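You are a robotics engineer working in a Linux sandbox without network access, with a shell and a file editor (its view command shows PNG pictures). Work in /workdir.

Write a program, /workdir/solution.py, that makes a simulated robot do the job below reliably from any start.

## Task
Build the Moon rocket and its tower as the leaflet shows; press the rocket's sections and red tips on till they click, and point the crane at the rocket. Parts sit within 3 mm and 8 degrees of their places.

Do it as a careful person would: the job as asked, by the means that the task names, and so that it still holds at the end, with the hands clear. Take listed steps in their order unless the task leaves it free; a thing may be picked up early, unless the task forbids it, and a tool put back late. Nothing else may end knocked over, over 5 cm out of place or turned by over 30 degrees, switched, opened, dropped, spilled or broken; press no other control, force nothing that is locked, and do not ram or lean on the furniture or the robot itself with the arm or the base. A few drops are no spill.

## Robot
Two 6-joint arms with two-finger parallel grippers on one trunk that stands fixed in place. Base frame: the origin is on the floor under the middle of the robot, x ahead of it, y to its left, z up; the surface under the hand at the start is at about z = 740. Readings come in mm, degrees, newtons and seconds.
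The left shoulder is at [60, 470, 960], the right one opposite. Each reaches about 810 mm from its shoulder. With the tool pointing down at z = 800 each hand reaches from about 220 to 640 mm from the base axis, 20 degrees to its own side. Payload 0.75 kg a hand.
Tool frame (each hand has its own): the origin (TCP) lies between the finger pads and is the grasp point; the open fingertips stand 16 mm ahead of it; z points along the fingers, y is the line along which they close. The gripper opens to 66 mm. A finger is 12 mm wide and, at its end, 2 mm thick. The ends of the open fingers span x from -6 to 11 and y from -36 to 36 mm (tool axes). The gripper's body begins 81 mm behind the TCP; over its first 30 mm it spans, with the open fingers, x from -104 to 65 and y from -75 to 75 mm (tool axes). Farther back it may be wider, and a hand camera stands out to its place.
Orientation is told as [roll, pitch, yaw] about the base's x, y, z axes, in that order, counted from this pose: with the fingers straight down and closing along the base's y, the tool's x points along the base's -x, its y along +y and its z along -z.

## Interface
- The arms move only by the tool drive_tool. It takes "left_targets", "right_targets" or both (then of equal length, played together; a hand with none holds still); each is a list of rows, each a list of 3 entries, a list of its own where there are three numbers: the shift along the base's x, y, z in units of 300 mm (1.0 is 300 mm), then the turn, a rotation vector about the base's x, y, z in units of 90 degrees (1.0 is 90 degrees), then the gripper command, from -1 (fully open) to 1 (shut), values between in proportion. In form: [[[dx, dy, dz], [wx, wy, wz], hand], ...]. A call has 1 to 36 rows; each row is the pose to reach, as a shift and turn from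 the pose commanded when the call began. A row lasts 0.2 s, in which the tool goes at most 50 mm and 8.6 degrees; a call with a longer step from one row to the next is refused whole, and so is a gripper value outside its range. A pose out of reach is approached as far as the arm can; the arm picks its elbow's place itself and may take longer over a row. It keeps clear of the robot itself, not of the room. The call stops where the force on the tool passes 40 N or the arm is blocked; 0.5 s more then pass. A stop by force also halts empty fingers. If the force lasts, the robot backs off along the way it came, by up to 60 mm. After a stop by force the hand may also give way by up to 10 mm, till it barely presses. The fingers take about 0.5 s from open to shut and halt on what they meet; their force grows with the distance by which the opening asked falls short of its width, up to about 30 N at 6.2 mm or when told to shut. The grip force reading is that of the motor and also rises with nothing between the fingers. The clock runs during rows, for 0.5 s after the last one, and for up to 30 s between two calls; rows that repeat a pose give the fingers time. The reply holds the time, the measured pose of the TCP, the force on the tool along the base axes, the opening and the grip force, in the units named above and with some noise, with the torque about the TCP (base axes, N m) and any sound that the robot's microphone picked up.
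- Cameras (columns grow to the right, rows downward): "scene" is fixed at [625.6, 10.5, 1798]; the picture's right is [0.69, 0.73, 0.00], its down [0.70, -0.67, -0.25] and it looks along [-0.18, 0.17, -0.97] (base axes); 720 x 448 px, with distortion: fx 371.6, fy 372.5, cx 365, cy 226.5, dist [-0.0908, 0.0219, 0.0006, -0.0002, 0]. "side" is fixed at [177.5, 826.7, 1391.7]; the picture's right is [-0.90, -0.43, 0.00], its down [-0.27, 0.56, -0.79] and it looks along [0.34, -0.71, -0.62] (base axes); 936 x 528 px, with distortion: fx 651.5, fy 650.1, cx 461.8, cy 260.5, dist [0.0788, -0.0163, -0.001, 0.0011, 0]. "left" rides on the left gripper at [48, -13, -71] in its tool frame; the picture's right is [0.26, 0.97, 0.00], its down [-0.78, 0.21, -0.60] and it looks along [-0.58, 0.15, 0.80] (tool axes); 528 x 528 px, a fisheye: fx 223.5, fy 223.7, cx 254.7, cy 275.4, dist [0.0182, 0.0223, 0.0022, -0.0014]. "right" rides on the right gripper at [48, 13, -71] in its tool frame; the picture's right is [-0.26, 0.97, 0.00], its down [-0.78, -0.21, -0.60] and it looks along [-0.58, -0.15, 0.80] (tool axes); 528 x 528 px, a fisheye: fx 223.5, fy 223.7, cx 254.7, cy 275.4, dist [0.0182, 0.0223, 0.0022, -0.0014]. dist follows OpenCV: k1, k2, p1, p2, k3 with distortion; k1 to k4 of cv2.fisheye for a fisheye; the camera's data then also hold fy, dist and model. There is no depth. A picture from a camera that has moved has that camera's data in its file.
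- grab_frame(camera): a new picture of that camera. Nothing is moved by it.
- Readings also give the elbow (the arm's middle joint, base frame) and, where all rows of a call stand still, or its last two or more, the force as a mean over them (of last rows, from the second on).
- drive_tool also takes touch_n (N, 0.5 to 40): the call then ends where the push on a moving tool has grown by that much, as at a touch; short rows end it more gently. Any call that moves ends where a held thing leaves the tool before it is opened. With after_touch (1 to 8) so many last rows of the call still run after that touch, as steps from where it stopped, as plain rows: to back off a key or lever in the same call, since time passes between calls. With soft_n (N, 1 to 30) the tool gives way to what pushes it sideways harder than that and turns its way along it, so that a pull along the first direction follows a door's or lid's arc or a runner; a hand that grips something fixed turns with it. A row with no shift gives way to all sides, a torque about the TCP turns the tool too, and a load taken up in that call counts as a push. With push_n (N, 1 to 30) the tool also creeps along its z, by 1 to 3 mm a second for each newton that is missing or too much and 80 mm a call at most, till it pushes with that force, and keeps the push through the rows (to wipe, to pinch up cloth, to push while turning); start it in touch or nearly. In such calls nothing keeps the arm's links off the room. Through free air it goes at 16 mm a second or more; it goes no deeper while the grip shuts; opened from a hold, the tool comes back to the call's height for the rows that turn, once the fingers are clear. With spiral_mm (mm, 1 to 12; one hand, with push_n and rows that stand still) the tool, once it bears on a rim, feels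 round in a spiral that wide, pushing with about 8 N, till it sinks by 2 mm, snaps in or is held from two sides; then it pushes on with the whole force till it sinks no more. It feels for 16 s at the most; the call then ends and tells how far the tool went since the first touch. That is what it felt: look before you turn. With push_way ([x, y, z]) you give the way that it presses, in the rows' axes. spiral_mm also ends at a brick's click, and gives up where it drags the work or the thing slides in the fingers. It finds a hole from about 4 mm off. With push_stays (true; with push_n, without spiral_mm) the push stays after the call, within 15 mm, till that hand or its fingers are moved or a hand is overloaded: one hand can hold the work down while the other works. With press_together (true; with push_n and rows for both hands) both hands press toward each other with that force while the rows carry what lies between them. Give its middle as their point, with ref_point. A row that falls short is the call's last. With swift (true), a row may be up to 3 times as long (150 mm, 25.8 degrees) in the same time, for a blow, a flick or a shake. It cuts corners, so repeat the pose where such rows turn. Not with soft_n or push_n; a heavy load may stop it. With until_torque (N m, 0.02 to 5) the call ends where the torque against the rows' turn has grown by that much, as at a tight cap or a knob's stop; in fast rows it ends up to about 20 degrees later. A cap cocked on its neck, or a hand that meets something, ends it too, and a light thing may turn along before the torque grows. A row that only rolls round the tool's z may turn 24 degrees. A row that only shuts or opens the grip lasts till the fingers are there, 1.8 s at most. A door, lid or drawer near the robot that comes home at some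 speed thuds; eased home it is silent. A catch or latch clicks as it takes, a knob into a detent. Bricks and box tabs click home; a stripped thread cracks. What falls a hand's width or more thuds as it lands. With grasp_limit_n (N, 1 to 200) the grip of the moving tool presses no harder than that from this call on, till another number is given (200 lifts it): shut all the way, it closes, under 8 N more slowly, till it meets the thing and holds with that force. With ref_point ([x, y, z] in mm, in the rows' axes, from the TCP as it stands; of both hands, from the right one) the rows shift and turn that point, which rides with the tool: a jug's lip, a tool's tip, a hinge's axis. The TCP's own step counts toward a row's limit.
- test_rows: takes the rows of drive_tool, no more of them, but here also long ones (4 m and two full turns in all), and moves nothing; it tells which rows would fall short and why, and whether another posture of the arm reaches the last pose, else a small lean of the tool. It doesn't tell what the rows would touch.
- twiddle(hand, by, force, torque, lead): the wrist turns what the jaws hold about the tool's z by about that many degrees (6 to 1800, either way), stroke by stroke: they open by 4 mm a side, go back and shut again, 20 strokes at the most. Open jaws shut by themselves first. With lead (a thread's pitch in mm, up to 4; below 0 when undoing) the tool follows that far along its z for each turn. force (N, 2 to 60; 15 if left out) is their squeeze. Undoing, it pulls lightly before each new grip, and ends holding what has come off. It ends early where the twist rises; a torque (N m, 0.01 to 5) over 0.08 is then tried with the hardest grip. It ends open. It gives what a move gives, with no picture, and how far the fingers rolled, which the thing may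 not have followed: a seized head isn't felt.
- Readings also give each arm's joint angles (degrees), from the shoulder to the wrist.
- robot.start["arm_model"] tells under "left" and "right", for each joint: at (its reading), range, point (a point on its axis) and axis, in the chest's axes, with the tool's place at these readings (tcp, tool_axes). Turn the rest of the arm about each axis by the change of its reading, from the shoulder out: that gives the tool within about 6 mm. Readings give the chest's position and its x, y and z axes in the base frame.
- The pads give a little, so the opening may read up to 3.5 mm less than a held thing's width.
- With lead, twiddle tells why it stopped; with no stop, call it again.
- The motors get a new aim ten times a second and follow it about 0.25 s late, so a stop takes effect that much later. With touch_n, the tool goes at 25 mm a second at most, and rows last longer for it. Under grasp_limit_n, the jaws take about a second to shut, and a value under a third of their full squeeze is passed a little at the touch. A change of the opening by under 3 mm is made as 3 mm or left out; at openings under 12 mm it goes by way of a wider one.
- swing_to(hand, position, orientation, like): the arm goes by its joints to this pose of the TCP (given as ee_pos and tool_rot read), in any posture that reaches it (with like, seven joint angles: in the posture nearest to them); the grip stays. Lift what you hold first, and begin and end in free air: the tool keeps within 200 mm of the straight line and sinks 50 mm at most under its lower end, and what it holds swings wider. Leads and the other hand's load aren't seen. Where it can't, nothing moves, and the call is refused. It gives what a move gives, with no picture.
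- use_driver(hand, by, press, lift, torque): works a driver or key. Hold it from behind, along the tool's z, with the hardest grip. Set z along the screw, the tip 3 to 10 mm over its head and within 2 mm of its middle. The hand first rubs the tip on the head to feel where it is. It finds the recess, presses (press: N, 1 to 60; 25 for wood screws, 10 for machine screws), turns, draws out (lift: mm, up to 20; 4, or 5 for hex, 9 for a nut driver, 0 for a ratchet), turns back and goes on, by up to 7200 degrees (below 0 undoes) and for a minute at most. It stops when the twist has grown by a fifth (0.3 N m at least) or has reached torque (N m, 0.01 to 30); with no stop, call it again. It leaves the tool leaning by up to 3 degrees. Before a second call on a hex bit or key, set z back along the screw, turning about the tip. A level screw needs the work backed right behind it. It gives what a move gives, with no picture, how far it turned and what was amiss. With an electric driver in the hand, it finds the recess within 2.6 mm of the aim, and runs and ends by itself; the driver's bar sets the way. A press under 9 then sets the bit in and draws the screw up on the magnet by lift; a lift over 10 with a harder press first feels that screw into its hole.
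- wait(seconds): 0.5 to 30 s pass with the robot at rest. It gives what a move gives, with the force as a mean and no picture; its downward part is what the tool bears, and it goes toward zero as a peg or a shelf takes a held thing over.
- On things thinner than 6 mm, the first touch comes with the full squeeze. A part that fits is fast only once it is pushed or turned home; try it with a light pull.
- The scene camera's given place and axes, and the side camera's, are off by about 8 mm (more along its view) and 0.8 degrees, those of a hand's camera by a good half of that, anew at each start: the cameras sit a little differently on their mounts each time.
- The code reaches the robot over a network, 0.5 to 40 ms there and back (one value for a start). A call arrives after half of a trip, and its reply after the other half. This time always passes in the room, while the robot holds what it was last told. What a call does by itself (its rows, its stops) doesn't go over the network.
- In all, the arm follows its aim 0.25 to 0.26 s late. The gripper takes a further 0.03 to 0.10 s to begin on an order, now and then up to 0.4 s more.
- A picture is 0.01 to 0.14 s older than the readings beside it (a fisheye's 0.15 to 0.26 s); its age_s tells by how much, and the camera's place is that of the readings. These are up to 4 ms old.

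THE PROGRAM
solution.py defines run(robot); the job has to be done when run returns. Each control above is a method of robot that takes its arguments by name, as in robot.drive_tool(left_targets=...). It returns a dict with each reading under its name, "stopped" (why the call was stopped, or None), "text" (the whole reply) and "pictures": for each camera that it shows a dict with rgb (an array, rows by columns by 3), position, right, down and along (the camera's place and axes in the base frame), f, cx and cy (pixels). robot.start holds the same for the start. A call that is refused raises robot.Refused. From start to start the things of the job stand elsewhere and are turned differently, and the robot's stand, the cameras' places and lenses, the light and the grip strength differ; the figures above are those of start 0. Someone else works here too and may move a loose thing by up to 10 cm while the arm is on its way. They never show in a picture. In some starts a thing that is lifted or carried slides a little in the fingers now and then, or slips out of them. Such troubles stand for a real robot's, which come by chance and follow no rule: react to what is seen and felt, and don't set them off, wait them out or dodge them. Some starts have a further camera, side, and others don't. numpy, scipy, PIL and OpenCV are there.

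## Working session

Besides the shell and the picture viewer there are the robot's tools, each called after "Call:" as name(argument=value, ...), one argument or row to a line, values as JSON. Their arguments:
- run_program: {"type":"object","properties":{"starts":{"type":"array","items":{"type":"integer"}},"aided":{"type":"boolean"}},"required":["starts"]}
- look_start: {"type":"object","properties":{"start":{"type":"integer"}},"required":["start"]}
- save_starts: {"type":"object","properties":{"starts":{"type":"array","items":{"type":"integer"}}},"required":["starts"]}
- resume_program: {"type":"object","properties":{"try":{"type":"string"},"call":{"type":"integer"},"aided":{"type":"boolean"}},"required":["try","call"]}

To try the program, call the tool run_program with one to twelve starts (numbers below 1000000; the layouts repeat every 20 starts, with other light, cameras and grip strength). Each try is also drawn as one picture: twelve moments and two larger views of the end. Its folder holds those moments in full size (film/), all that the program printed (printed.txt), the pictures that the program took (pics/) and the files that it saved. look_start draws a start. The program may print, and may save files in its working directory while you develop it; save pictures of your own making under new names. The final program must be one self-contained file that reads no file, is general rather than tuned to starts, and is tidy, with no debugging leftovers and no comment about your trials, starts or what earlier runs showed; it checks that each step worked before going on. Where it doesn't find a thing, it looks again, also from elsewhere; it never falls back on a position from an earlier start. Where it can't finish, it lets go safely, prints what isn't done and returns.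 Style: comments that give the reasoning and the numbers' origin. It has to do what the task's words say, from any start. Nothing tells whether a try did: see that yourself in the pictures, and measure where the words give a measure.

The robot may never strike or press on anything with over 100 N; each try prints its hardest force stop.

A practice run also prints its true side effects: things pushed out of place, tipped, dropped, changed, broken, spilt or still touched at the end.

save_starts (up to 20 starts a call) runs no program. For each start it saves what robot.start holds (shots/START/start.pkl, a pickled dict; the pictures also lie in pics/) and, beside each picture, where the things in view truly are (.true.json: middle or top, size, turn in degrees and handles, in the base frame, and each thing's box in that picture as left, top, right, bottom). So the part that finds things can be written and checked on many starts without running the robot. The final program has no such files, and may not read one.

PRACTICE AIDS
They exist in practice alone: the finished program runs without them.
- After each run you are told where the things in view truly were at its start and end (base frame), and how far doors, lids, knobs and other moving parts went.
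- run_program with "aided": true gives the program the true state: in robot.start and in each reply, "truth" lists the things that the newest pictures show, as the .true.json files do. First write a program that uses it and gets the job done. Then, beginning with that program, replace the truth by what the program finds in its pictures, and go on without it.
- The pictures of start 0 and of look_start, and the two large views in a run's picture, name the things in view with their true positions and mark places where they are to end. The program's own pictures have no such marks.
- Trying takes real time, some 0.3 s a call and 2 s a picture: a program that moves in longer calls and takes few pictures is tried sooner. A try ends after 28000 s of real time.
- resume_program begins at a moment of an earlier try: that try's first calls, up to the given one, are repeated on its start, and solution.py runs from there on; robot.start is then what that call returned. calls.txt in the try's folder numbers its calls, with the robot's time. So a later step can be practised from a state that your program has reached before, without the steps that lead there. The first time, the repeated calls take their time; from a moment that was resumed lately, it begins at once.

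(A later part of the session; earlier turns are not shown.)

Call:
run_program(
  starts=[77704,33316,61207,130018,140019],
)

```text
start 77704: the program ran to its end; ended at 1236 s after 693 calls; force stops 0; side effects: none; picture: runs/051_start77704/film.png
truly, at the start (base frame, mm): launch pad middle [494.0, 20.0, 758.0], turned 127.0 degrees; tail section middle [540.0, 345.0, 765.0], turned -90.0 degrees; red tail fin middle [432.0, 334.0, 761.0], turned -90.0 degrees; red tail fin middle [432.0, 239.0, 761.0], turned -90.0 degrees; red tail fin middle [474.0, 334.0, 761.0], turned -90.0 degrees; red tail fin middle [474.0, 239.0, 761.0], turned -90.0 degrees; strap-on booster middle [635.0, 270.0, 797.0], turned -90.0 degrees; tower section middle [677.0, -278.0, 800.0], turned -88.0 degrees; strap-on booster middle [635.0, 210.0, 797.0], turned -90.0 degrees; tower section middle [678.0, -338.0, 800.0], turned -88.0 degrees; yellow crane middle [577.0, -303.0, 759.0], turned -88.0 degrees; first stage middle [632.0, 345.0, 788.0], turned -90.0 degrees; black interstage ring middle [488.0, -206.0, 756.0], turned -88.0 degrees; second stage middle [672.0, -201.0, 776.0], turned -88.0 degrees; third stage middle [579.0, -196.0, 767.0], turned -88.0 degrees; silver capsule middle [490.0, -280.0, 761.0], turned -88.0 degrees
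truly, at the end (base frame, mm): launch pad middle [480.0, 25.0, 758.0], turned 117.0 degrees; tail section middle [462.0, 60.0, 783.0], turned -108.0 degrees; red tail fin middle [500.0, 48.0, 779.0], turned -18.0 degrees; red tail fin middle [474.0, 99.0, 779.0], turned 73.0 degrees; red tail fin middle [422.0, 72.0, 779.0], turned 164.0 degrees; red tail fin middle [449.0, 21.0, 779.0], turned -108.0 degrees; strap-on booster middle [441.0, 99.0, 815.0], turned -131.0 degrees; tower section middle [514.0, -42.0, 918.0], turned -63.0 degrees; strap-on booster middle [481.0, 21.0, 815.0], turned -118.0 degrees; tower section middle [514.0, -42.0, 818.0], turned -63.0 degrees; yellow crane middle [503.0, -20.0, 977.0], turned 117.0 degrees; first stage middle [462.0, 60.0, 841.0], turned -122.0 degrees; black interstage ring middle [462.0, 60.0, 889.0], turned 49.0 degrees; second stage middle [462.0, 60.0, 925.0], turned -13.0 degrees; third stage middle [462.0, 60.0, 972.0], turned 10.0 degrees; silver capsule middle [462.0, 60.0, 1004.0], turned 58.0 degrees
The rocket and its tower are built.

start 33316: the program ran to its end; ended at 1040 s after 570 calls; force stops 0; side effects: none; picture: runs/051_start33316/film.png
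truly, at the start (base frame, mm): launch pad middle [390.0, 69.0, 758.0], turned -72.0 degrees; tail section middle [440.0, 395.0, 765.0], turned -90.0 degrees; red tail fin middle [332.0, 384.0, 761.0], turned -90.0 degrees; red tail fin middle [332.0, 289.0, 761.0], turned -90.0 degrees; red tail fin middle [374.0, 384.0, 761.0], turned -90.0 degrees; red tail fin middle [374.0, 289.0, 761.0], turned -90.0 degrees; strap-on booster middle [535.0, 320.0, 797.0], turned -90.0 degrees; tower section middle [559.0, -239.0, 800.0], turned -95.0 degrees; strap-on booster middle [535.0, 260.0, 797.0], turned -90.0 degrees; tower section middle [553.0, -299.0, 800.0], turned -95.0 degrees; yellow crane middle [476.0, -239.0, 759.0], turned 88.0 degrees; first stage middle [532.0, 395.0, 788.0], turned -90.0 degrees; black interstage ring middle [380.0, -145.0, 756.0], turned -95.0 degrees; second stage middle [563.0, -162.0, 776.0], turned -95.0 degrees; third stage middle [472.0, -146.0, 767.0], turned -95.0 degrees; silver capsule middle [373.0, -219.0, 761.0], turned -95.0 degrees
truly, at the end (base frame, mm): launch pad middle [390.0, 69.0, 758.0], turned -72.0 degrees; tail section middle [403.0, 31.0, 783.0], turned -117.0 degrees; red tail fin middle [385.0, -6.0, 779.0], turned -116.0 degrees; red tail fin middle [421.0, 68.0, 779.0], turned 63.0 degrees; red tail fin middle [366.0, 49.0, 779.0], turned 154.0 degrees; red tail fin middle [440.0, 13.0, 779.0], turned -26.0 degrees; strap-on booster middle [417.0, -11.0, 815.0], turned -136.0 degrees; tower section middle [367.0, 140.0, 918.0], turned -161.0 degrees; strap-on booster middle [389.0, 73.0, 815.0], turned -132.0 degrees; tower section middle [367.0, 140.0, 818.0], turned -161.0 degrees; yellow crane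 middle [374.0, 116.0, 977.0], turned -71.0 degrees; first stage middle [403.0, 31.0, 841.0], turned -132.0 degrees; black interstage ring middle [403.0, 31.0, 889.0], turned -125.0 degrees; second stage middle [403.0, 31.0, 925.0], turned -32.0 degrees; third stage middle [403.0, 31.0, 972.0], turned -157.0 degrees; silver capsule middle [403.0, 31.0, 1004.0], turned 165.0 degrees
The rocket and its tower are built.

start 61207: the program ran to its end; ended at 1384 s after 726 calls; force stops 0; side effects: none; picture: runs/051_start61207/film.png
truly, at the start (base frame, mm): launch pad middle [478.0, -27.0, 758.0], turned -122.0 degrees; tail section middle [440.0, 295.0, 765.0], turned -90.0 degrees; red tail fin middle [332.0, 284.0, 761.0], turned -90.0 degrees; red tail fin middle [332.0, 189.0, 761.0], turned -90.0 degrees; red tail fin middle [374.0, 284.0, 761.0], turned -90.0 degrees; red tail fin middle [374.0, 189.0, 761.0], turned -90.0 degrees; strap-on booster middle [535.0, 220.0, 797.0], turned -90.0 degrees; tower section middle [542.0, -336.0, 800.0], turned -96.0 degrees; strap-on booster middle [535.0, 160.0, 797.0], turned -90.0 degrees; tower section middle [536.0, -396.0, 800.0], turned -96.0 degrees; yellow crane middle [440.0, -348.0, 759.0], turned -96.0 degrees; first stage middle [532.0, 295.0, 788.0], turned -90.0 degrees; black interstage ring middle [363.0, -240.0, 756.0], turned -96.0 degrees; second stage middle [546.0, -259.0, 776.0], turned -96.0 degrees; third stage middle [456.0, -242.0, 767.0], turned -96.0 degrees; silver capsule middle [356.0, -314.0, 761.0], turned -96.0 degrees
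truly, at the end (base frame, mm): launch pad middle [478.0, -27.0, 758.0], turned -122.0 degrees; tail section middle [457.0, -60.0, 783.0], turned -167.0 degrees; red tail fin middle [466.0, -101.0, 779.0], turned -77.0 degrees; red tail fin middle [447.0, -21.0, 779.0], turned 103.0 degrees; red tail fin middle [496.0, -51.0, 779.0], turned 13.0 degrees; red tail fin middle [417.0, -69.0, 779.0], turned -167.0 degrees; strap-on booster middle [433.0, -98.0, 815.0], turned -123.0 degrees; tower section middle [517.0, 37.0, 918.0], turned 57.0 degrees; strap-on booster middle [480.0, -23.0, 815.0], turned -177.0 degrees; tower section middle [517.0, 37.0, 818.0], turned 58.0 degrees; yellow crane middle [504.0, 16.0, 977.0], turned -122.0 degrees; first stage middle [457.0, -60.0, 841.0], turned -36.0 degrees; black interstage ring middle [457.0, -60.0, 889.0], turned -146.0 degrees; second stage middle [457.0, -60.0, 925.0], turned -23.0 degrees; third stage middle [457.0, -60.0, 972.0], turned -149.0 degrees; silver capsule middle [457.0, -60.0, 1004.0], turned 176.0 degrees
The rocket and its tower are built.

start 130018: the program ran to its end; ended at 3251 s after 1174 calls; force stops 0; side effects: none; picture: runs/051_start130018/film.png
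truly, at the start (base frame, mm): launch pad middle [411.0, 55.0, 758.0], turned -167.0 degrees; tail section middle [435.0, 402.0, 765.0], turned -97.0 degrees; red tail fin middle [326.0, 404.0, 761.0], turned -97.0 degrees; red tail fin middle [315.0, 309.0, 761.0], turned -97.0 degrees; red tail fin middle [368.0, 399.0, 761.0], turned -97.0 degrees; red tail fin middle [357.0, 304.0, 761.0], turned -97.0 degrees; strap-on booster middle [521.0, 317.0, 797.0], turned -97.0 degrees; tower section middle [535.0, -230.0, 800.0], turned -90.0 degrees; strap-on booster middle [514.0, 257.0, 797.0], turned -97.0 degrees; tower section middle [535.0, -290.0, 800.0], turned -90.0 degrees; yellow crane middle [435.0, -253.0, 759.0], turned -90.0 degrees; first stage middle [526.0, 392.0, 788.0], turned -97.0 degrees; black interstage ring middle [348.0, -153.0, 756.0], turned -90.0 degrees; second stage middle [532.0, -153.0, 776.0], turned -90.0 degrees; third stage middle [440.0, -145.0, 767.0], turned -90.0 degrees; silver capsule middle [348.0, -227.0, 761.0], turned -90.0 degrees
truly, at the end (base frame, mm): launch pad middle [493.0, 65.0, 758.0], turned 175.0 degrees; tail section middle [453.0, 68.0, 783.0], turned -50.0 degrees; red tail fin middle [479.0, 37.0, 779.0], turned -50.0 degrees; red tail fin middle [421.0, 42.0, 779.0], turned -140.0 degrees; red tail fin middle [426.0, 100.0, 779.0], turned 130.0 degrees; red tail fin middle [484.0, 94.0, 779.0], turned 40.0 degrees; strap-on booster middle [497.0, 64.0, 815.0], turned -105.0 degrees; tower section middle [535.0, -230.0, 800.0], turned -90.0 degrees; strap-on booster middle [408.0, 72.0, 815.0], turned -83.0 degrees; tower section middle [535.0, -290.0, 800.0], turned -90.0 degrees; yellow crane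 middle [435.0, -252.0, 759.0], turned -90.0 degrees; first stage middle [453.0, 68.0, 841.0], turned -101.0 degrees; black interstage ring middle [453.0, 68.0, 889.0], turned 23.0 degrees; second stage middle [453.0, 68.0, 925.0], turned 0.0 degrees; third stage middle [453.0, 68.0, 972.0], turned 20.0 degrees; silver capsule middle [348.0, -227.0, 761.0], turned -90.0 degrees
Trying again: the capsule is nowhere to be seen.
Trying again: the pad has been moved.
Trying again: the capsule can't be brought to its place by either hand.
Trying again: the capsule can't be brought to its place by either hand.
Trying again: the capsule can't be brought to its place by either hand.
Trying again: the capsule can't be brought to its place by either hand.
Trying again: the capsule can't be brought to its place by either hand.
Trying again: the capsule can't be brought to its place by either hand.
Trying again: the capsule can't be brought to its place by either hand.
Trying again: the capsule can't be brought to its place by either hand.
Trying again: the capsule can't be brought to its place by either hand.
Trying again: the capsule can't be brought to its place by either hand.
Trying again: the capsule can't be brought to its place by either hand.
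Trying again: the capsule can't be brought to its place by either hand.
Giving up: one step has failed too often.
Not done: capsule, escape tower, lower tower section, upper tower section, crane

start 140019: the program ran to its end; ended at 1185 s after 658 calls; force stops 0; side effects: none; picture: runs/051_start140019/film.png
truly, at the start (base frame, mm): launch pad middle [425.0, 112.0, 758.0], turned -78.0 degrees; tail section middle [412.0, 465.0, 765.0], turned -175.0 degrees; red tail fin middle [283.0, 449.0, 761.0], turned -92.0 degrees; red tail fin middle [279.0, 354.0, 761.0], turned -92.0 degrees; red tail fin middle [325.0, 447.0, 761.0], turned -92.0 degrees; red tail fin middle [321.0, 353.0, 761.0], turned -92.0 degrees; strap-on booster middle [483.0, 377.0, 797.0], turned -92.0 degrees; tower section middle [496.0, -179.0, 800.0], turned -89.0 degrees; strap-on booster middle [481.0, 317.0, 797.0], turned -92.0 degrees; tower section middle [497.0, -239.0, 800.0], turned -89.0 degrees; yellow crane middle [397.0, -203.0, 759.0], turned -89.0 degrees; first stage middle [483.0, 452.0, 788.0], turned -92.0 degrees; black interstage ring middle [307.0, -106.0, 756.0], turned -89.0 degrees; second stage middle [491.0, -102.0, 776.0], turned -89.0 degrees; third stage middle [399.0, -96.0, 767.0], turned -89.0 degrees; silver capsule middle [309.0, -180.0, 761.0], turned -89.0 degrees
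truly, at the end (base frame, mm): launch pad middle [425.0, 112.0, 758.0], turned -78.0 degrees; tail section middle [434.0, 74.0, 783.0], turned 147.0 degrees; red tail fin middle [468.0, 52.0, 779.0], turned -33.0 degrees; red tail fin middle [456.0, 108.0, 779.0], turned 57.0 degrees; red tail fin middle [399.0, 95.0, 779.0], turned 148.0 degrees; red tail fin middle [412.0, 39.0, 779.0], turned -122.0 degrees; strap-on booster middle [425.0, 117.0, 815.0], turned -158.0 degrees; tower section middle [409.0, 186.0, 918.0], turned 13.0 degrees; strap-on booster middle [443.0, 30.0, 815.0], turned -148.0 degrees; tower section middle [409.0, 186.0, 818.0], turned -77.0 degrees; yellow crane middle [414.0, 162.0, 977.0], turned -78.0 degrees; first stage middle [434.0, 74.0, 841.0], turned -139.0 degrees; black interstage ring middle [434.0, 74.0, 889.0], turned -72.0 degrees; second stage middle [434.0, 74.0, 925.0], turned -13.0 degrees; third stage middle [434.0, 74.0, 972.0], turned -91.0 degrees; silver capsule middle [434.0, 74.0, 1004.0], turned 57.0 degrees
The rocket and its tower are built.
```

```bash
cd /workdir && grep -E "MISHAP|EXC|PUT_AWAY|DRAW|MEND|SEARCH" runs/051_start130018/log.txt | cut -c1-260 | head -60; wc -l runs/051_start130018/log.txt; ls runs/051_start130018/pics | wc -l
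```

```text
  34    93  SEARCH
 156       MISHAP the capsule is nowhere to be seen
 187   648  SEARCH
 325  1240  DRAW_PAD
 329       MISHAP the pad has been moved
 335  1301  DRAW_PAD
 742       MISHAP the capsule can't be brought to its place by either hand
 742  1978  SEARCH
 882       MISHAP the capsule can't be brought to its place by either hand
 882  2382  SEARCH
 907       MISHAP the capsule can't be brought to its place by either hand
 907  2456  SEARCH
 915       MISHAP the capsule can't be brought to its place by either hand
 915  2480  SEARCH
 923       MISHAP the capsule can't be brought to its place by either hand
 948  2575  SEARCH
1037       MISHAP the capsule can't be brought to its place by either hand
1037  2847  SEARCH
1045       MISHAP the capsule can't be brought to its place by either hand
1045  2870  SEARCH
1077       MISHAP the capsule can't be brought to its place by either hand
1077  2964  SEARCH
1101       MISHAP the capsule can't be brought to its place by either hand
1101  3032  SEARCH
1125       MISHAP the capsule can't be brought to its place by either hand
1125  3101  SEARCH
1149       MISHAP the capsule can't be brought to its place by either hand
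1149  3171  SEARCH
1173       MISHAP the capsule can't be brought to its place by either hand
1173       MISHAP one step has failed too often
1621 runs/051_start130018/log.txt
986
```

View /workdir/runs/051_start130018/film.png

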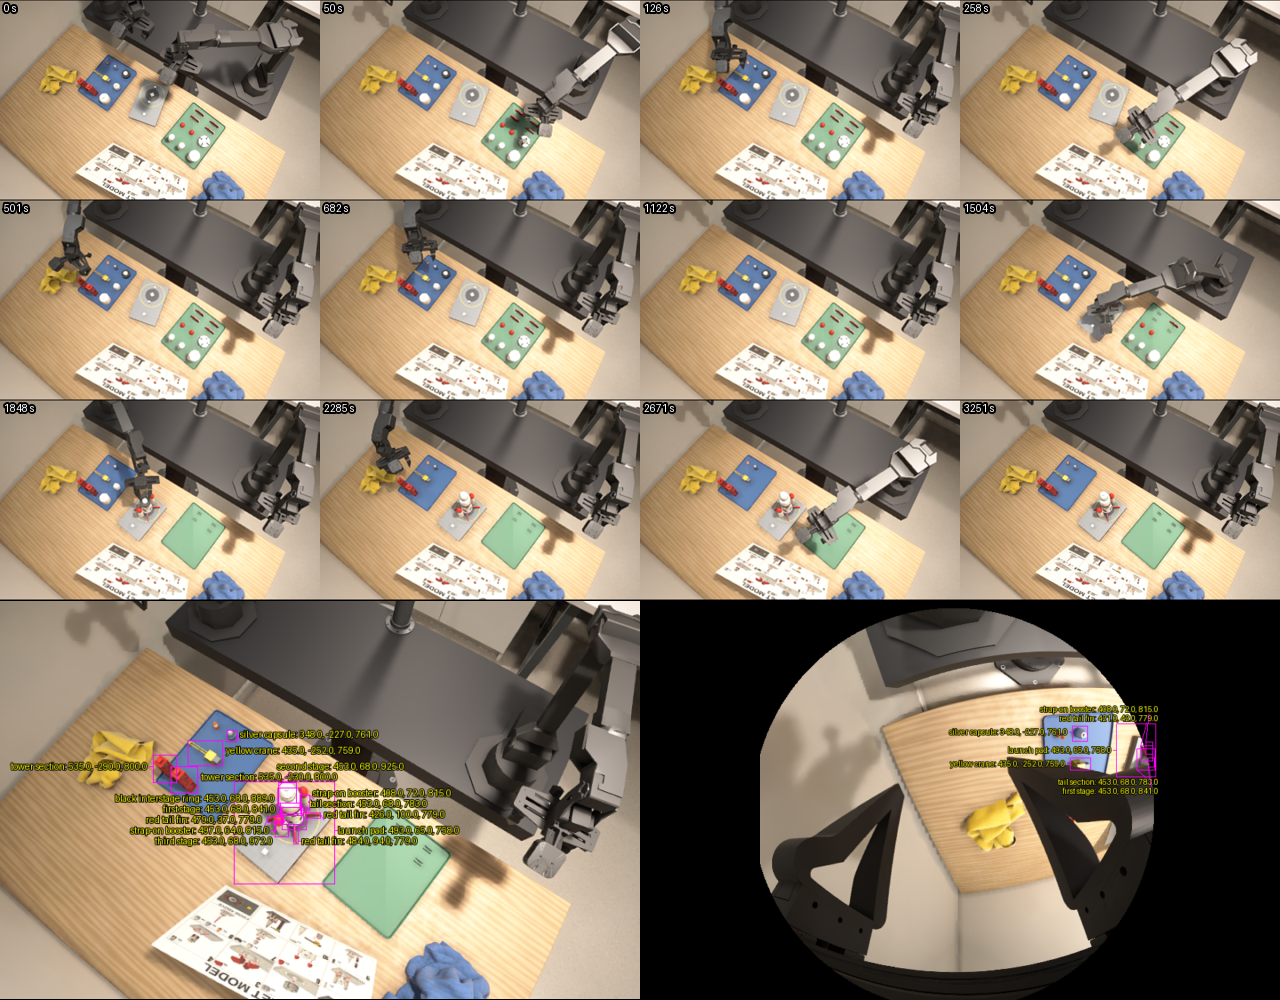

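```bash
cd /workdir && sed -n 1,260p runs/051_start130018/log.txt | cut -c1-230 | grep -v "^ *[0-9]* *[0-9]* *$" | head -150
```

```text
   3    10  travel left [ 280.  520. 1040.] [ 0.3 -0.2 -0.1] q [ 13. -25. 118.   0.  87.  13.] bias [ 0. -0.  0. -0.  0.  0.]
   4    16  travel right [ 280. -520. 1040.] [ 0.9 -0.2 -0.4] q [-13. -25. 118.  -0.  87. -13.] bias [-0.  -0.   0.   0.   0.1 -0. ]
           FIND leaflet 0.94 [674. 231. 740.] yaw 8 lean 0 views 1 cpu 0.3
           FIND green tray 0.81 [442. 347. 740.] yaw -6 lean 0 views 1 cpu 0.4
           FIND blue tray 0.90 [ 454. -208.  740.] yaw -0 lean 0 views 1 cpu 0.4
           FIND pad 0.95 [426.  62. 740.] yaw -167 lean 0 views 1 cpu 0.4
   6    25  travel left [379. 114. 980.] [ 0.7 -0.   0.2] q [-48.  18.  82.   0.  70.  -0.] bias [ 0. -0.  0. -0.  0.  0.]
   8    30  travel left [368. 113. 950.] [1.2 0.6 0.2] q [-57.  13.  98.  19.  51. -53.] bias [-0.1 -0.   0.  -0.   0.1  0.1]
   9    30   look p 0.97/511 arm [-0.9 -1.6 -0. ]  
  10    36  travel left [368. 113. 950.] [-1.3 -0.1 -0.5] q [-44.  14.  95. -17.  56.  47.] bias [ 0.1  0.  -0.  -0.2  0.   0.1]
  11    36   look p 0.94/613 MOVED[-2.8 -1.8  0.2] arm [-4.3 -1.1 -0.9]  
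  12    40  travel left [361. 381. 950.] [ 0.7 -0.5  1.4] q [-16. -11. 124.  -2.  56.   1.] bias [ 0.   0.1  0.  -0.1 -0.   0.1]
  13    40   look g 0.52/254 MOVED[ -1.5 -17.4  -6.2] p 0.85/263 MOVED[-2.2 -3.9  0.3] arm [ 1.7 -3.   0.8]  
  14    44  travel left [361. 381. 925.] [-1.4 -0.3 -1.1] q [-12.  -7. 126. -11.  54.  51.] bias [ 0.  -0.  -0.   0.  -0.1  0. ]
  15    44   look g 0.52/260 p 0.81/134 arm [ 1.5 -1.1  0.4]  
  16    50  travel left [361. 381. 925.] [-0.3  0.8  1.3] q [-20.  -8. 126.   6.  54. -47.] bias [-0.1  0.1  0.   0.1 -0.  -0.1]
  17    50   look g 0.50/226 p 0.99/27 arm [-0.1 -0.8  1. ]  
  18    54  travel left [361. 381. 905.] [ 1.2 -0.8 -0.4] q [-16.   5. 115.  -2.  69.   2.] bias [ 0.  -0.   0.1  0.  -0.1 -0. ]
  19    54   look g 0.43/246 p 0.90/60 arm [-0.1  0.4  0.2]  
  20    58  travel left [ 280.  520. 1040.] [-0.4  0.4 -0.5] q [ 14. -26. 119.  -2.  86.  15.] bias [-0.1  0.1  0.   0.  -0.  -0.2]
  21    66  travel right [343. -46. 980.] [-1.7  0.9  1.4] q [56. 24. 72.  0. 74.  0.] bias [-0.1  0.1 -0.1 -0.   0.2 -0.1]
  23    70  travel right [344. -46. 950.] [ 1.4 -0.6  1. ] q [ 49.  20.  87.  21.  56. -52.] bias [-0.   0.1 -0.  -0.   0.1 -0. ]
  24    70   look p 0.89/511 arm [-0.8  0.3 -0.8]  
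  25    76  travel right [344. -46. 950.] [ 0.3 -0.6 -1.1] q [ 60.  22.  83. -14.  61.  44.] bias [-0.  -0.   0.   0.1 -0.  -0. ]
  26    76   look p 0.86/475 arm [-0.2  0.4 -0.8]  
  27    80  travel right [ 382. -254.  950.] [1.3 1.2 1.4] q [ 33.   3. 108.   1.  60.  -2.] bias [-0.  -0.   0.1  0.   0.  -0.2]
  28    80   look b 0.55/236 MOVED[-2.4 -2.8 -0.5] p 0.89/109 arm [-1.  -0.7 -1.6]  
  29    84  travel right [ 382. -254.  925.] [0.3 0.9 0.8] q [ 37.   7. 108.  -7.  59.  45.] bias [-0.1 -0.1  0.2  0.  -0.1 -0. ]
  30    84   look b 0.49/238 p 0.91/121 arm [-0.5 -0.2 -0.5]  
  31    89  travel right [ 382. -254.  925.] [-0.1 -0.2  1. ] q [ 30.   6. 109.   9.  59. -49.] bias [-0.1  0.1  0.   0.1  0.1 -0.1]
  32    89   look b 0.51/247 p 0.78/269 arm [-0.6  0.2 -0.8]  
  33    93  travel right [ 382. -254.  905.] [-0.3 -0.5  1. ] q [33. 18. 95.  1. 77. -2.] bias [-0.   0.1 -0.  -0.   0.1  0. ]
  34    93   look b 0.56/205 p 0.92/14 arm [-0.2 -0.8  0. ]  
  34    93  ALIGN [ 1.3  0.1 -0.2] [ 0.4  0.9 -0.3]
           FIND first 0.58 [527. 390. 744.] yaw 1 lean 0 views 12 cpu 6.0
           FIND second 0.32 [433. 398. 744.] yaw 8 lean 0 views 12 cpu 5.0
           FIND tail 0.85 [437. 401. 744.] yaw 83 lean 0 views 12 cpu 2.7
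           FIND tower 0.90 [ 534. -232.  744.] yaw 0 lean 0 views 12 cpu 2.2
           FIND tower 0.92 [ 533. -292.  744.] yaw 0 lean 0 views 12 cpu 2.2
           FIND booster 0.86 [514. 255. 744.] yaw 1 lean 0 views 12 cpu 0.8
           FIND booster 0.35 [ 432. -202.  765.] yaw 94 lean 99 views 12 cpu 5.2
           FIND ring 0.93 [ 348. -154.  744.] yaw 14 lean 0 views 12 cpu 0.7
           FIND third 0.42 [ 441. -211.  764.] yaw 43 lean 99 views 12 cpu 5.2
           FIND crane 0.93 [ 434. -230.  744.] yaw -90 lean 0 views 12 cpu 4.1
           FIND tip 0.97 [427. 326. 744.] yaw -1 lean 0 views 12 cpu 0.6
           FIND tip 0.97 [420. 266. 744.] yaw 3 lean 0 views 12 cpu 0.6
           FIND fin 0.92 [370. 397. 744.] yaw -97 lean 1 views 12 cpu 4.0
           FIND fin 0.93 [358. 303. 744.] yaw -97 lean 0 views 12 cpu 3.8
           FIND fin 0.87 [316. 307. 744.] yaw -97 lean 0 views 12 cpu 3.8
           FIND fin 0.89 [327. 403. 744.] yaw -97 lean 1 views 12 cpu 4.1
           FIND capsule 0.55 [ 428. -136.  755.] yaw -49 lean 88 views 12 cpu 6.2
           FIND escape 0.81 [ 347. -286.  744.] yaw 2 lean 0 views 12 cpu 0.5
           FIND second 0.37 [ 524. -158.  805.] yaw -86 lean 170 views 12 cpu 5.3
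           FIND booster 0.78 [522. 315. 744.] yaw -1 lean 0 views 12 cpu 5.7
           FIND third 0.84 [ 439. -147.  744.] yaw -4 lean 0 views 12 cpu 0.9
           FIND capsule 0.67 [ 517. -169.  765.] yaw -98 lean 120 views 12 cpu 5.8
  34    93  SEARCH
  35   126  travel right [ 458. -207.  950.] [-0.9 -0.3 -1.5] q [33. 19. 85.  1. 66. -2.] bias [-0.   0.1 -0.2 -0.   0.1 -0. ]
  36   126   look b 0.59/174 p 0.87/330 arm [ 0.3 -0.4  0.5]  
  37   130  travel right [ 458. -207.  925.] [0.3 1.1 1.4] q [36. 22. 86. -6. 66. 44.] bias [-0.   0.2 -0.1 -0.1  0.1  0. ]
  38   130   look b 0.73/152 p 0.90/92 arm [-0.1  0.   0.1]  
  39   136  travel right [ 458. -207.  925.] [ 0.5  0.3 -0.9] q [ 30.  22.  86.   9.  66. -47.] bias [ 0.   0.  -0.  -0.1  0.   0. ]
  40   136   look g 0.99/47 MOVED[-1.2 -3.4 -2. ] b 0.62/205 p 0.69/139 arm [-0.4  0.1  0.3]  
  41   139  travel right [ 458. -207.  905.] [0.8 0.4 0.6] q [33. 36. 67.  1. 88. -2.] bias [-0.  -0.   0.2  0.  -0.1  0. ]
  42   139   look b 0.58/245 p 0.86/117 arm [-0.1 -0.2 -0. ]  
  42   139  ALIGN [0. 0. 0.] [ 0.7 -0.3 -0.2]
           FIND second 0.10 [418. -47. 765.] yaw -117 lean 89 views 4 cpu 4.7
           FIND capsule 0.46 [ 530. -170.  756.] yaw -179 lean 89 views 4 cpu 3.0
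           FIND second 0.11 [408. -74. 767.] yaw 169 lean 94 views 4 cpu 4.5
           FIND capsule 0.43 [ 538. -169.  757.] yaw 3 lean 92 views 4 cpu 2.7
  43   163  travel right [ 280. -520. 1040.] [ 0.4  0.7 -0.4] q [-13. -24. 117.   1.  88. -14.] bias [-0.1 -0.1  0.1 -0.  -0.1 -0. ]
  44   167  travel left [364. 366. 950.] [-0.5 -0.6 -0.3] q [-19. -10. 124.  -2.  56.   2.] bias [-0.   0.   0.   0.1 -0.1 -0.1]
  45   167   look g 0.91/226 b 1.00/15 p 0.82/279 arm [-0.1 -0.3  0.2]  
  46   171  travel left [364. 366. 925.] [ 0.1 -0.1 -0.1] q [-14.  -7. 125. -10.  53.  51.] bias [ 0.   0.  -0.   0.   0.  -0.1]
  47   171   look g 0.51/238 b 0.93/46 p 0.72/166 arm [-0.2 -0.4 -0.3]  
  48   177  travel left [364. 366. 925.] [-0.5  1.3  0.5] q [-22.  -7. 125.   6.  54. -47.] bias [-0.1  0.1 -0.   0.1 -0.  -0.2]
  49   177   look g 0.68/210 p 0.96/49 arm [ 0.3 -0.   0.5]  
  50   181  travel left [364. 366. 905.] [-0.2 -0.5 -0.1] q [-18.   6. 114.  -2.  69.   2.] bias [-0.   0.1 -0.1  0.1  0.  -0.1]
  51   181   look g 0.86/215 p 0.94/64 arm [-0.6  0.1  1.1]  
  51   181  ALIGN [-1.9 -0.9 -0. ] [0. 0. 0.]
           FIND second 0.35 [598. 394. 765.] yaw -129 lean 87 views 4 cpu 2.8
           FIND capsule 0.32 [314. 431. 758.] yaw 65 lean 92 views 4 cpu 2.6
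           FIND second 0.28 [586. 392. 756.] yaw 162 lean 75 views 4 cpu 2.6
           FIND capsule 0.28 [315. 428. 755.] yaw -59 lean 84 views 4 cpu 2.7
  52   196  travel left [364. 366. 950.] [1.  0.2 0.3] q [-18. -10. 123.  -2.  56.   2.] bias [-0.   0.   0.1  0.  -0.1 -0.1]
  53   196   look g 0.91/226 b 1.00/14 p 0.82/276 arm [-0.2  0.  -0.2]  
  54   200  travel left [364. 366. 925.] [ 0.2 -0.5 -0.2] q [-14.  -6. 125. -10.  53.  51.] bias [ 0.   0.1  0.  -0.   0.  -0.1]
  55   200   look g 0.62/237 b 0.91/46 p 0.75/165 arm [-0.2  0.   0.2]  
  56   206  travel left [364. 366. 925.] [0.  1.5 0.3] q [-22.  -6. 125.   7.  54. -47.] bias [-0.1  0.1  0.  -0.1 -0.1 -0. ]
  57   206   look g 0.83/206 p 1.00/47 arm [ 0.3 -0.1  0.2]  
  58   210  travel left [364. 366. 905.] [ 0.1 -1.2  0.4] q [-18.   6. 114.  -2.  69.   2.] bias [-0.   0.   0.1  0.  -0.1 -0.1]
  59   210   look g 0.63/217 p 0.94/65 arm [-0.  -1.2 -1. ]  
  59   210  ALIGN [-0.4  0.4  0.1] [0. 0. 0.]
           FIND second 0.48 [579. 382. 777.] yaw -25 lean 104 views 4 cpu 1.9
           FIND capsule 0.31 [337. 398. 764.] yaw -92 lean 122 views 4 cpu 2.8
           FIND second 0.38 [588. 394. 765.] yaw 49 lean 91 views 4 cpu 2.4
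           FIND capsule 0.33 [315. 432. 762.] yaw 87 lean 111 views 4 cpu 2.7
  60   225  travel left [268. 286. 950.] [1.1 0.9 0.1] q [-41. -19. 132.  -2.  56.   1.] bias [-0.1 -0.   0.1  0.1 -0.   0. ]
  61   225   look g 0.94/189 b 0.84/32 p 0.84/232 arm [-1.   2.4 -1.1]  
  62   229  travel left [268. 286. 925.] [-0.1 -1.   1.1] q [-37. -14. 133. -10.  54.  51.] bias [-0.1 -0.   0.1  0.1 -0.1  0. ]
  63   229   look g 0.93/136 b 0.91/93 p 0.83/340 arm [-0.9  0.1 -0.5]  
  64   234  travel left [268. 286. 925.] [ 0.7 -0.1  0.6] q [-46. -15. 133.   7.  53. -48.] bias [ 0.   0.1 -0.  -0.1  0.1  0.2]
  65   234   look g 0.89/177 b 1.00/17 p 0.81/257 arm [ 0.1  1.8 -0.4]  
  66   239  travel left [268. 286. 905.] [ 0.  -1.7  0.8] q [-41.  -1. 123.  -3.  67.   2.] bias [-0.   0.1  0.1  0.1  0.  -0.1]
  67   239   look g 0.91/180 b 0.85/39 p 0.83/316 arm [-0.8  0.7 -0.1]  
  67   239  ALIGN [-0.8  0.5  0.3] [0. 0. 0.]
           FIND second 0.12 [199. 298. 763.] yaw 0 lean 90 views 4 cpu 4.0
           FIND capsule 0.41 [209. 248. 751.] yaw -107 lean 84 views 4 cpu 2.8
           FIND second 0.11 [199. 298. 764.] yaw -5 lean 91 views 4 cpu 3.6
           FIND capsule 0.44 [209. 246. 752.] yaw -140 lean 88 views 4 cpu 2.8
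  68   258  travel left [496. 269. 950.] [-1.4 -1.1 -0.7] q [-24.  19.  86.  -2.  64.   2.] bias [ 0.   0.   0.   0.  -0.1 -0.1]
  69   258   look g 0.88/102 b 1.00/25 p 0.81/283 arm [-0.6 -0.8  0.3]  
  70   262  travel left [496. 269. 925.] [ 0.7 -0.4  1. ] q [-21.  22.  87.  -9.  63.  48.] bias [ 0.1  0.1 -0.  -0.   0.  -0. ]
  71   262   look g 0.62/96 b 0.96/37 p 0.76/258 arm [-0.5 -0.3  0.8]  
  72   267  travel left [496. 269. 925.] [ 1.   1.3 -0.2] q [-27.  22.  87.   5.  63. -43.] bias [-0.   0.   0.1 -0.  -0.1 -0. ]
  73   267   look g 0.83/132 p 0.99/77 arm [0.1 0.2 0.3]  
  74   271  travel left [496. 269. 905.] [-0.1 -1.1  0.8] q [-24.  34.  69.  -2.  85.   2.] bias [ 0.   0.2 -0.1  0.   0.2 -0.1]
  75   271   look g 0.89/133 p 0.84/252 arm [0.2 0.3 0.1]  
  75   271  ALIGN [-0.   0.4 -0.2] [0. 0. 0.]
           FIND second 0.32 [698. 302. 763.] yaw 142 lean 87 views 4 cpu 3.4
           FIND capsule 0.42 [541. 265. 757.] yaw 106 lean 91 views 4 cpu 2.8
           FIND second 0.33 [697. 300. 765.] yaw -132 lean 89 views 4 cpu 3.4
           FIND capsule 0.39 [545. 264. 758.] yaw 140 lean 97 views 4 cpu 2.8
  76   290  travel left [310. 480. 950.] [ 0.4  0.  -0.6] q [  3. -24. 136.  -2.  57.   3.] bias [ 0.   0.  -0.   0.   0.1 -0.2]
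  77   290   look g 0.93/189 p 0.83/69 arm [-0.3 -0.6  0.7]  
  78   294  travel left [310. 480. 925.] [-0.2  0.7 -0.3] q [  9. -19. 137. -11.  55.  53.] bias [-0.1 -0.   0.   0.1 -0.1 -0.2]
  79   294   look g 0.92/160 p 0.95/22 arm [-0.1 -0.1  0.4]  
  80   300  travel left [310. 480. 925.] [0.5 1.1 0.2] q [ -3. -20. 138.   7.  54. -48.] bias [-0.2  0.1 -0.   0.   0.  -0.1]
  81   300   look g 0.88/153 arm [ 0.8 -0.2  0. ]  
  82   304  travel left [310. 480. 905.] [-1.1 -0.7 -0. ] q [  3.  -6. 129.  -2.  66.   2.] bias [-0.   0.2 -0.1 -0.   0.1 -0. ]
  83   304   look g 0.87/185 arm [-0.4 -0.3  0.4]  
  83   304  ALIGN [ 0.4 -0.6 -0.1] [0. 0. 0.]
           FIND second 0.05 [187. 546. 767.] yaw 173 lean 93 views 4 cpu 3.1
           FIND capsule 0.38 [223. 379. 758.] yaw -49 lean 112 views 4 cpu 2.4
           FIND second 0.05 [187. 546. 767.] yaw 174 lean 94 views 4 cpu 3.5
           FIND capsule 0.37 [224. 378. 759.] yaw -56 lean 115 views 4 cpu 2.5
  84   321  travel left [490. 479. 950.] [-0.4  1.1 -1.4] q [  2.  10. 100.  -2.  60.   2.] bias [-0.1  0.1 -0.1 -0.   0.1 -0.1]
  85   321   look g 0.84/165 arm [-0.2 -0.2  0.5]  
  86   325  travel left [490. 479. 925.] [ 1.1 -0.7  1.2] q [  5.  13. 100. -10.  59.  49.] bias [-0.   0.   0.1  0.1 -0.1 -0.1]
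  87   325   look g 0.91/119 p 0.74/70 arm [ 0.4 -0.3  0.6]  
  88   330  travel left [490. 479. 925.] [-0.2  0.5 -0.7] q [ -1.  13. 101.   6.  58. -45.] bias [-0.   0.1 -0.   0.1  0.1 -0. ]
  89   330   look g 0.81/105 arm [-0.6 -1.1 -0.2]  
  90   334  travel left [490. 479. 905.] [0.4 0.1 0.9] q [ 2. 25. 85. -2. 79.  2.] bias [ 0.   0.   0.1  0.  -0.1  0. ]
  91   334   look g 0.84/221 arm [ 0.7 -0.5  0.1]  
  91   334  ALIGN [ 0.5 -0.3  0.3] [0. 0. 0.]
           FIND second 0.22 [564. 598. 768.] yaw 100 lean 93 views 4 cpu 2.3
           FIND capsule 0.44 [530. 554. 754.] yaw 105 lean 94 views 4 cpu 2.6
           FIND second 0.25 [561. 594. 760.] yaw -141 lean 82 views 4 cpu 2.2
           FIND capsule 0.38 [525. 548. 759.] yaw 114 lean 121 views 4 cpu 2.6
  92   351  travel left [366. 107. 950.] [-0.8  0.1  0.3] q [-49.  18.  88.  -2.  63.   2.] bias [0.  0.1 0.  0.1 0.  0.1]
```

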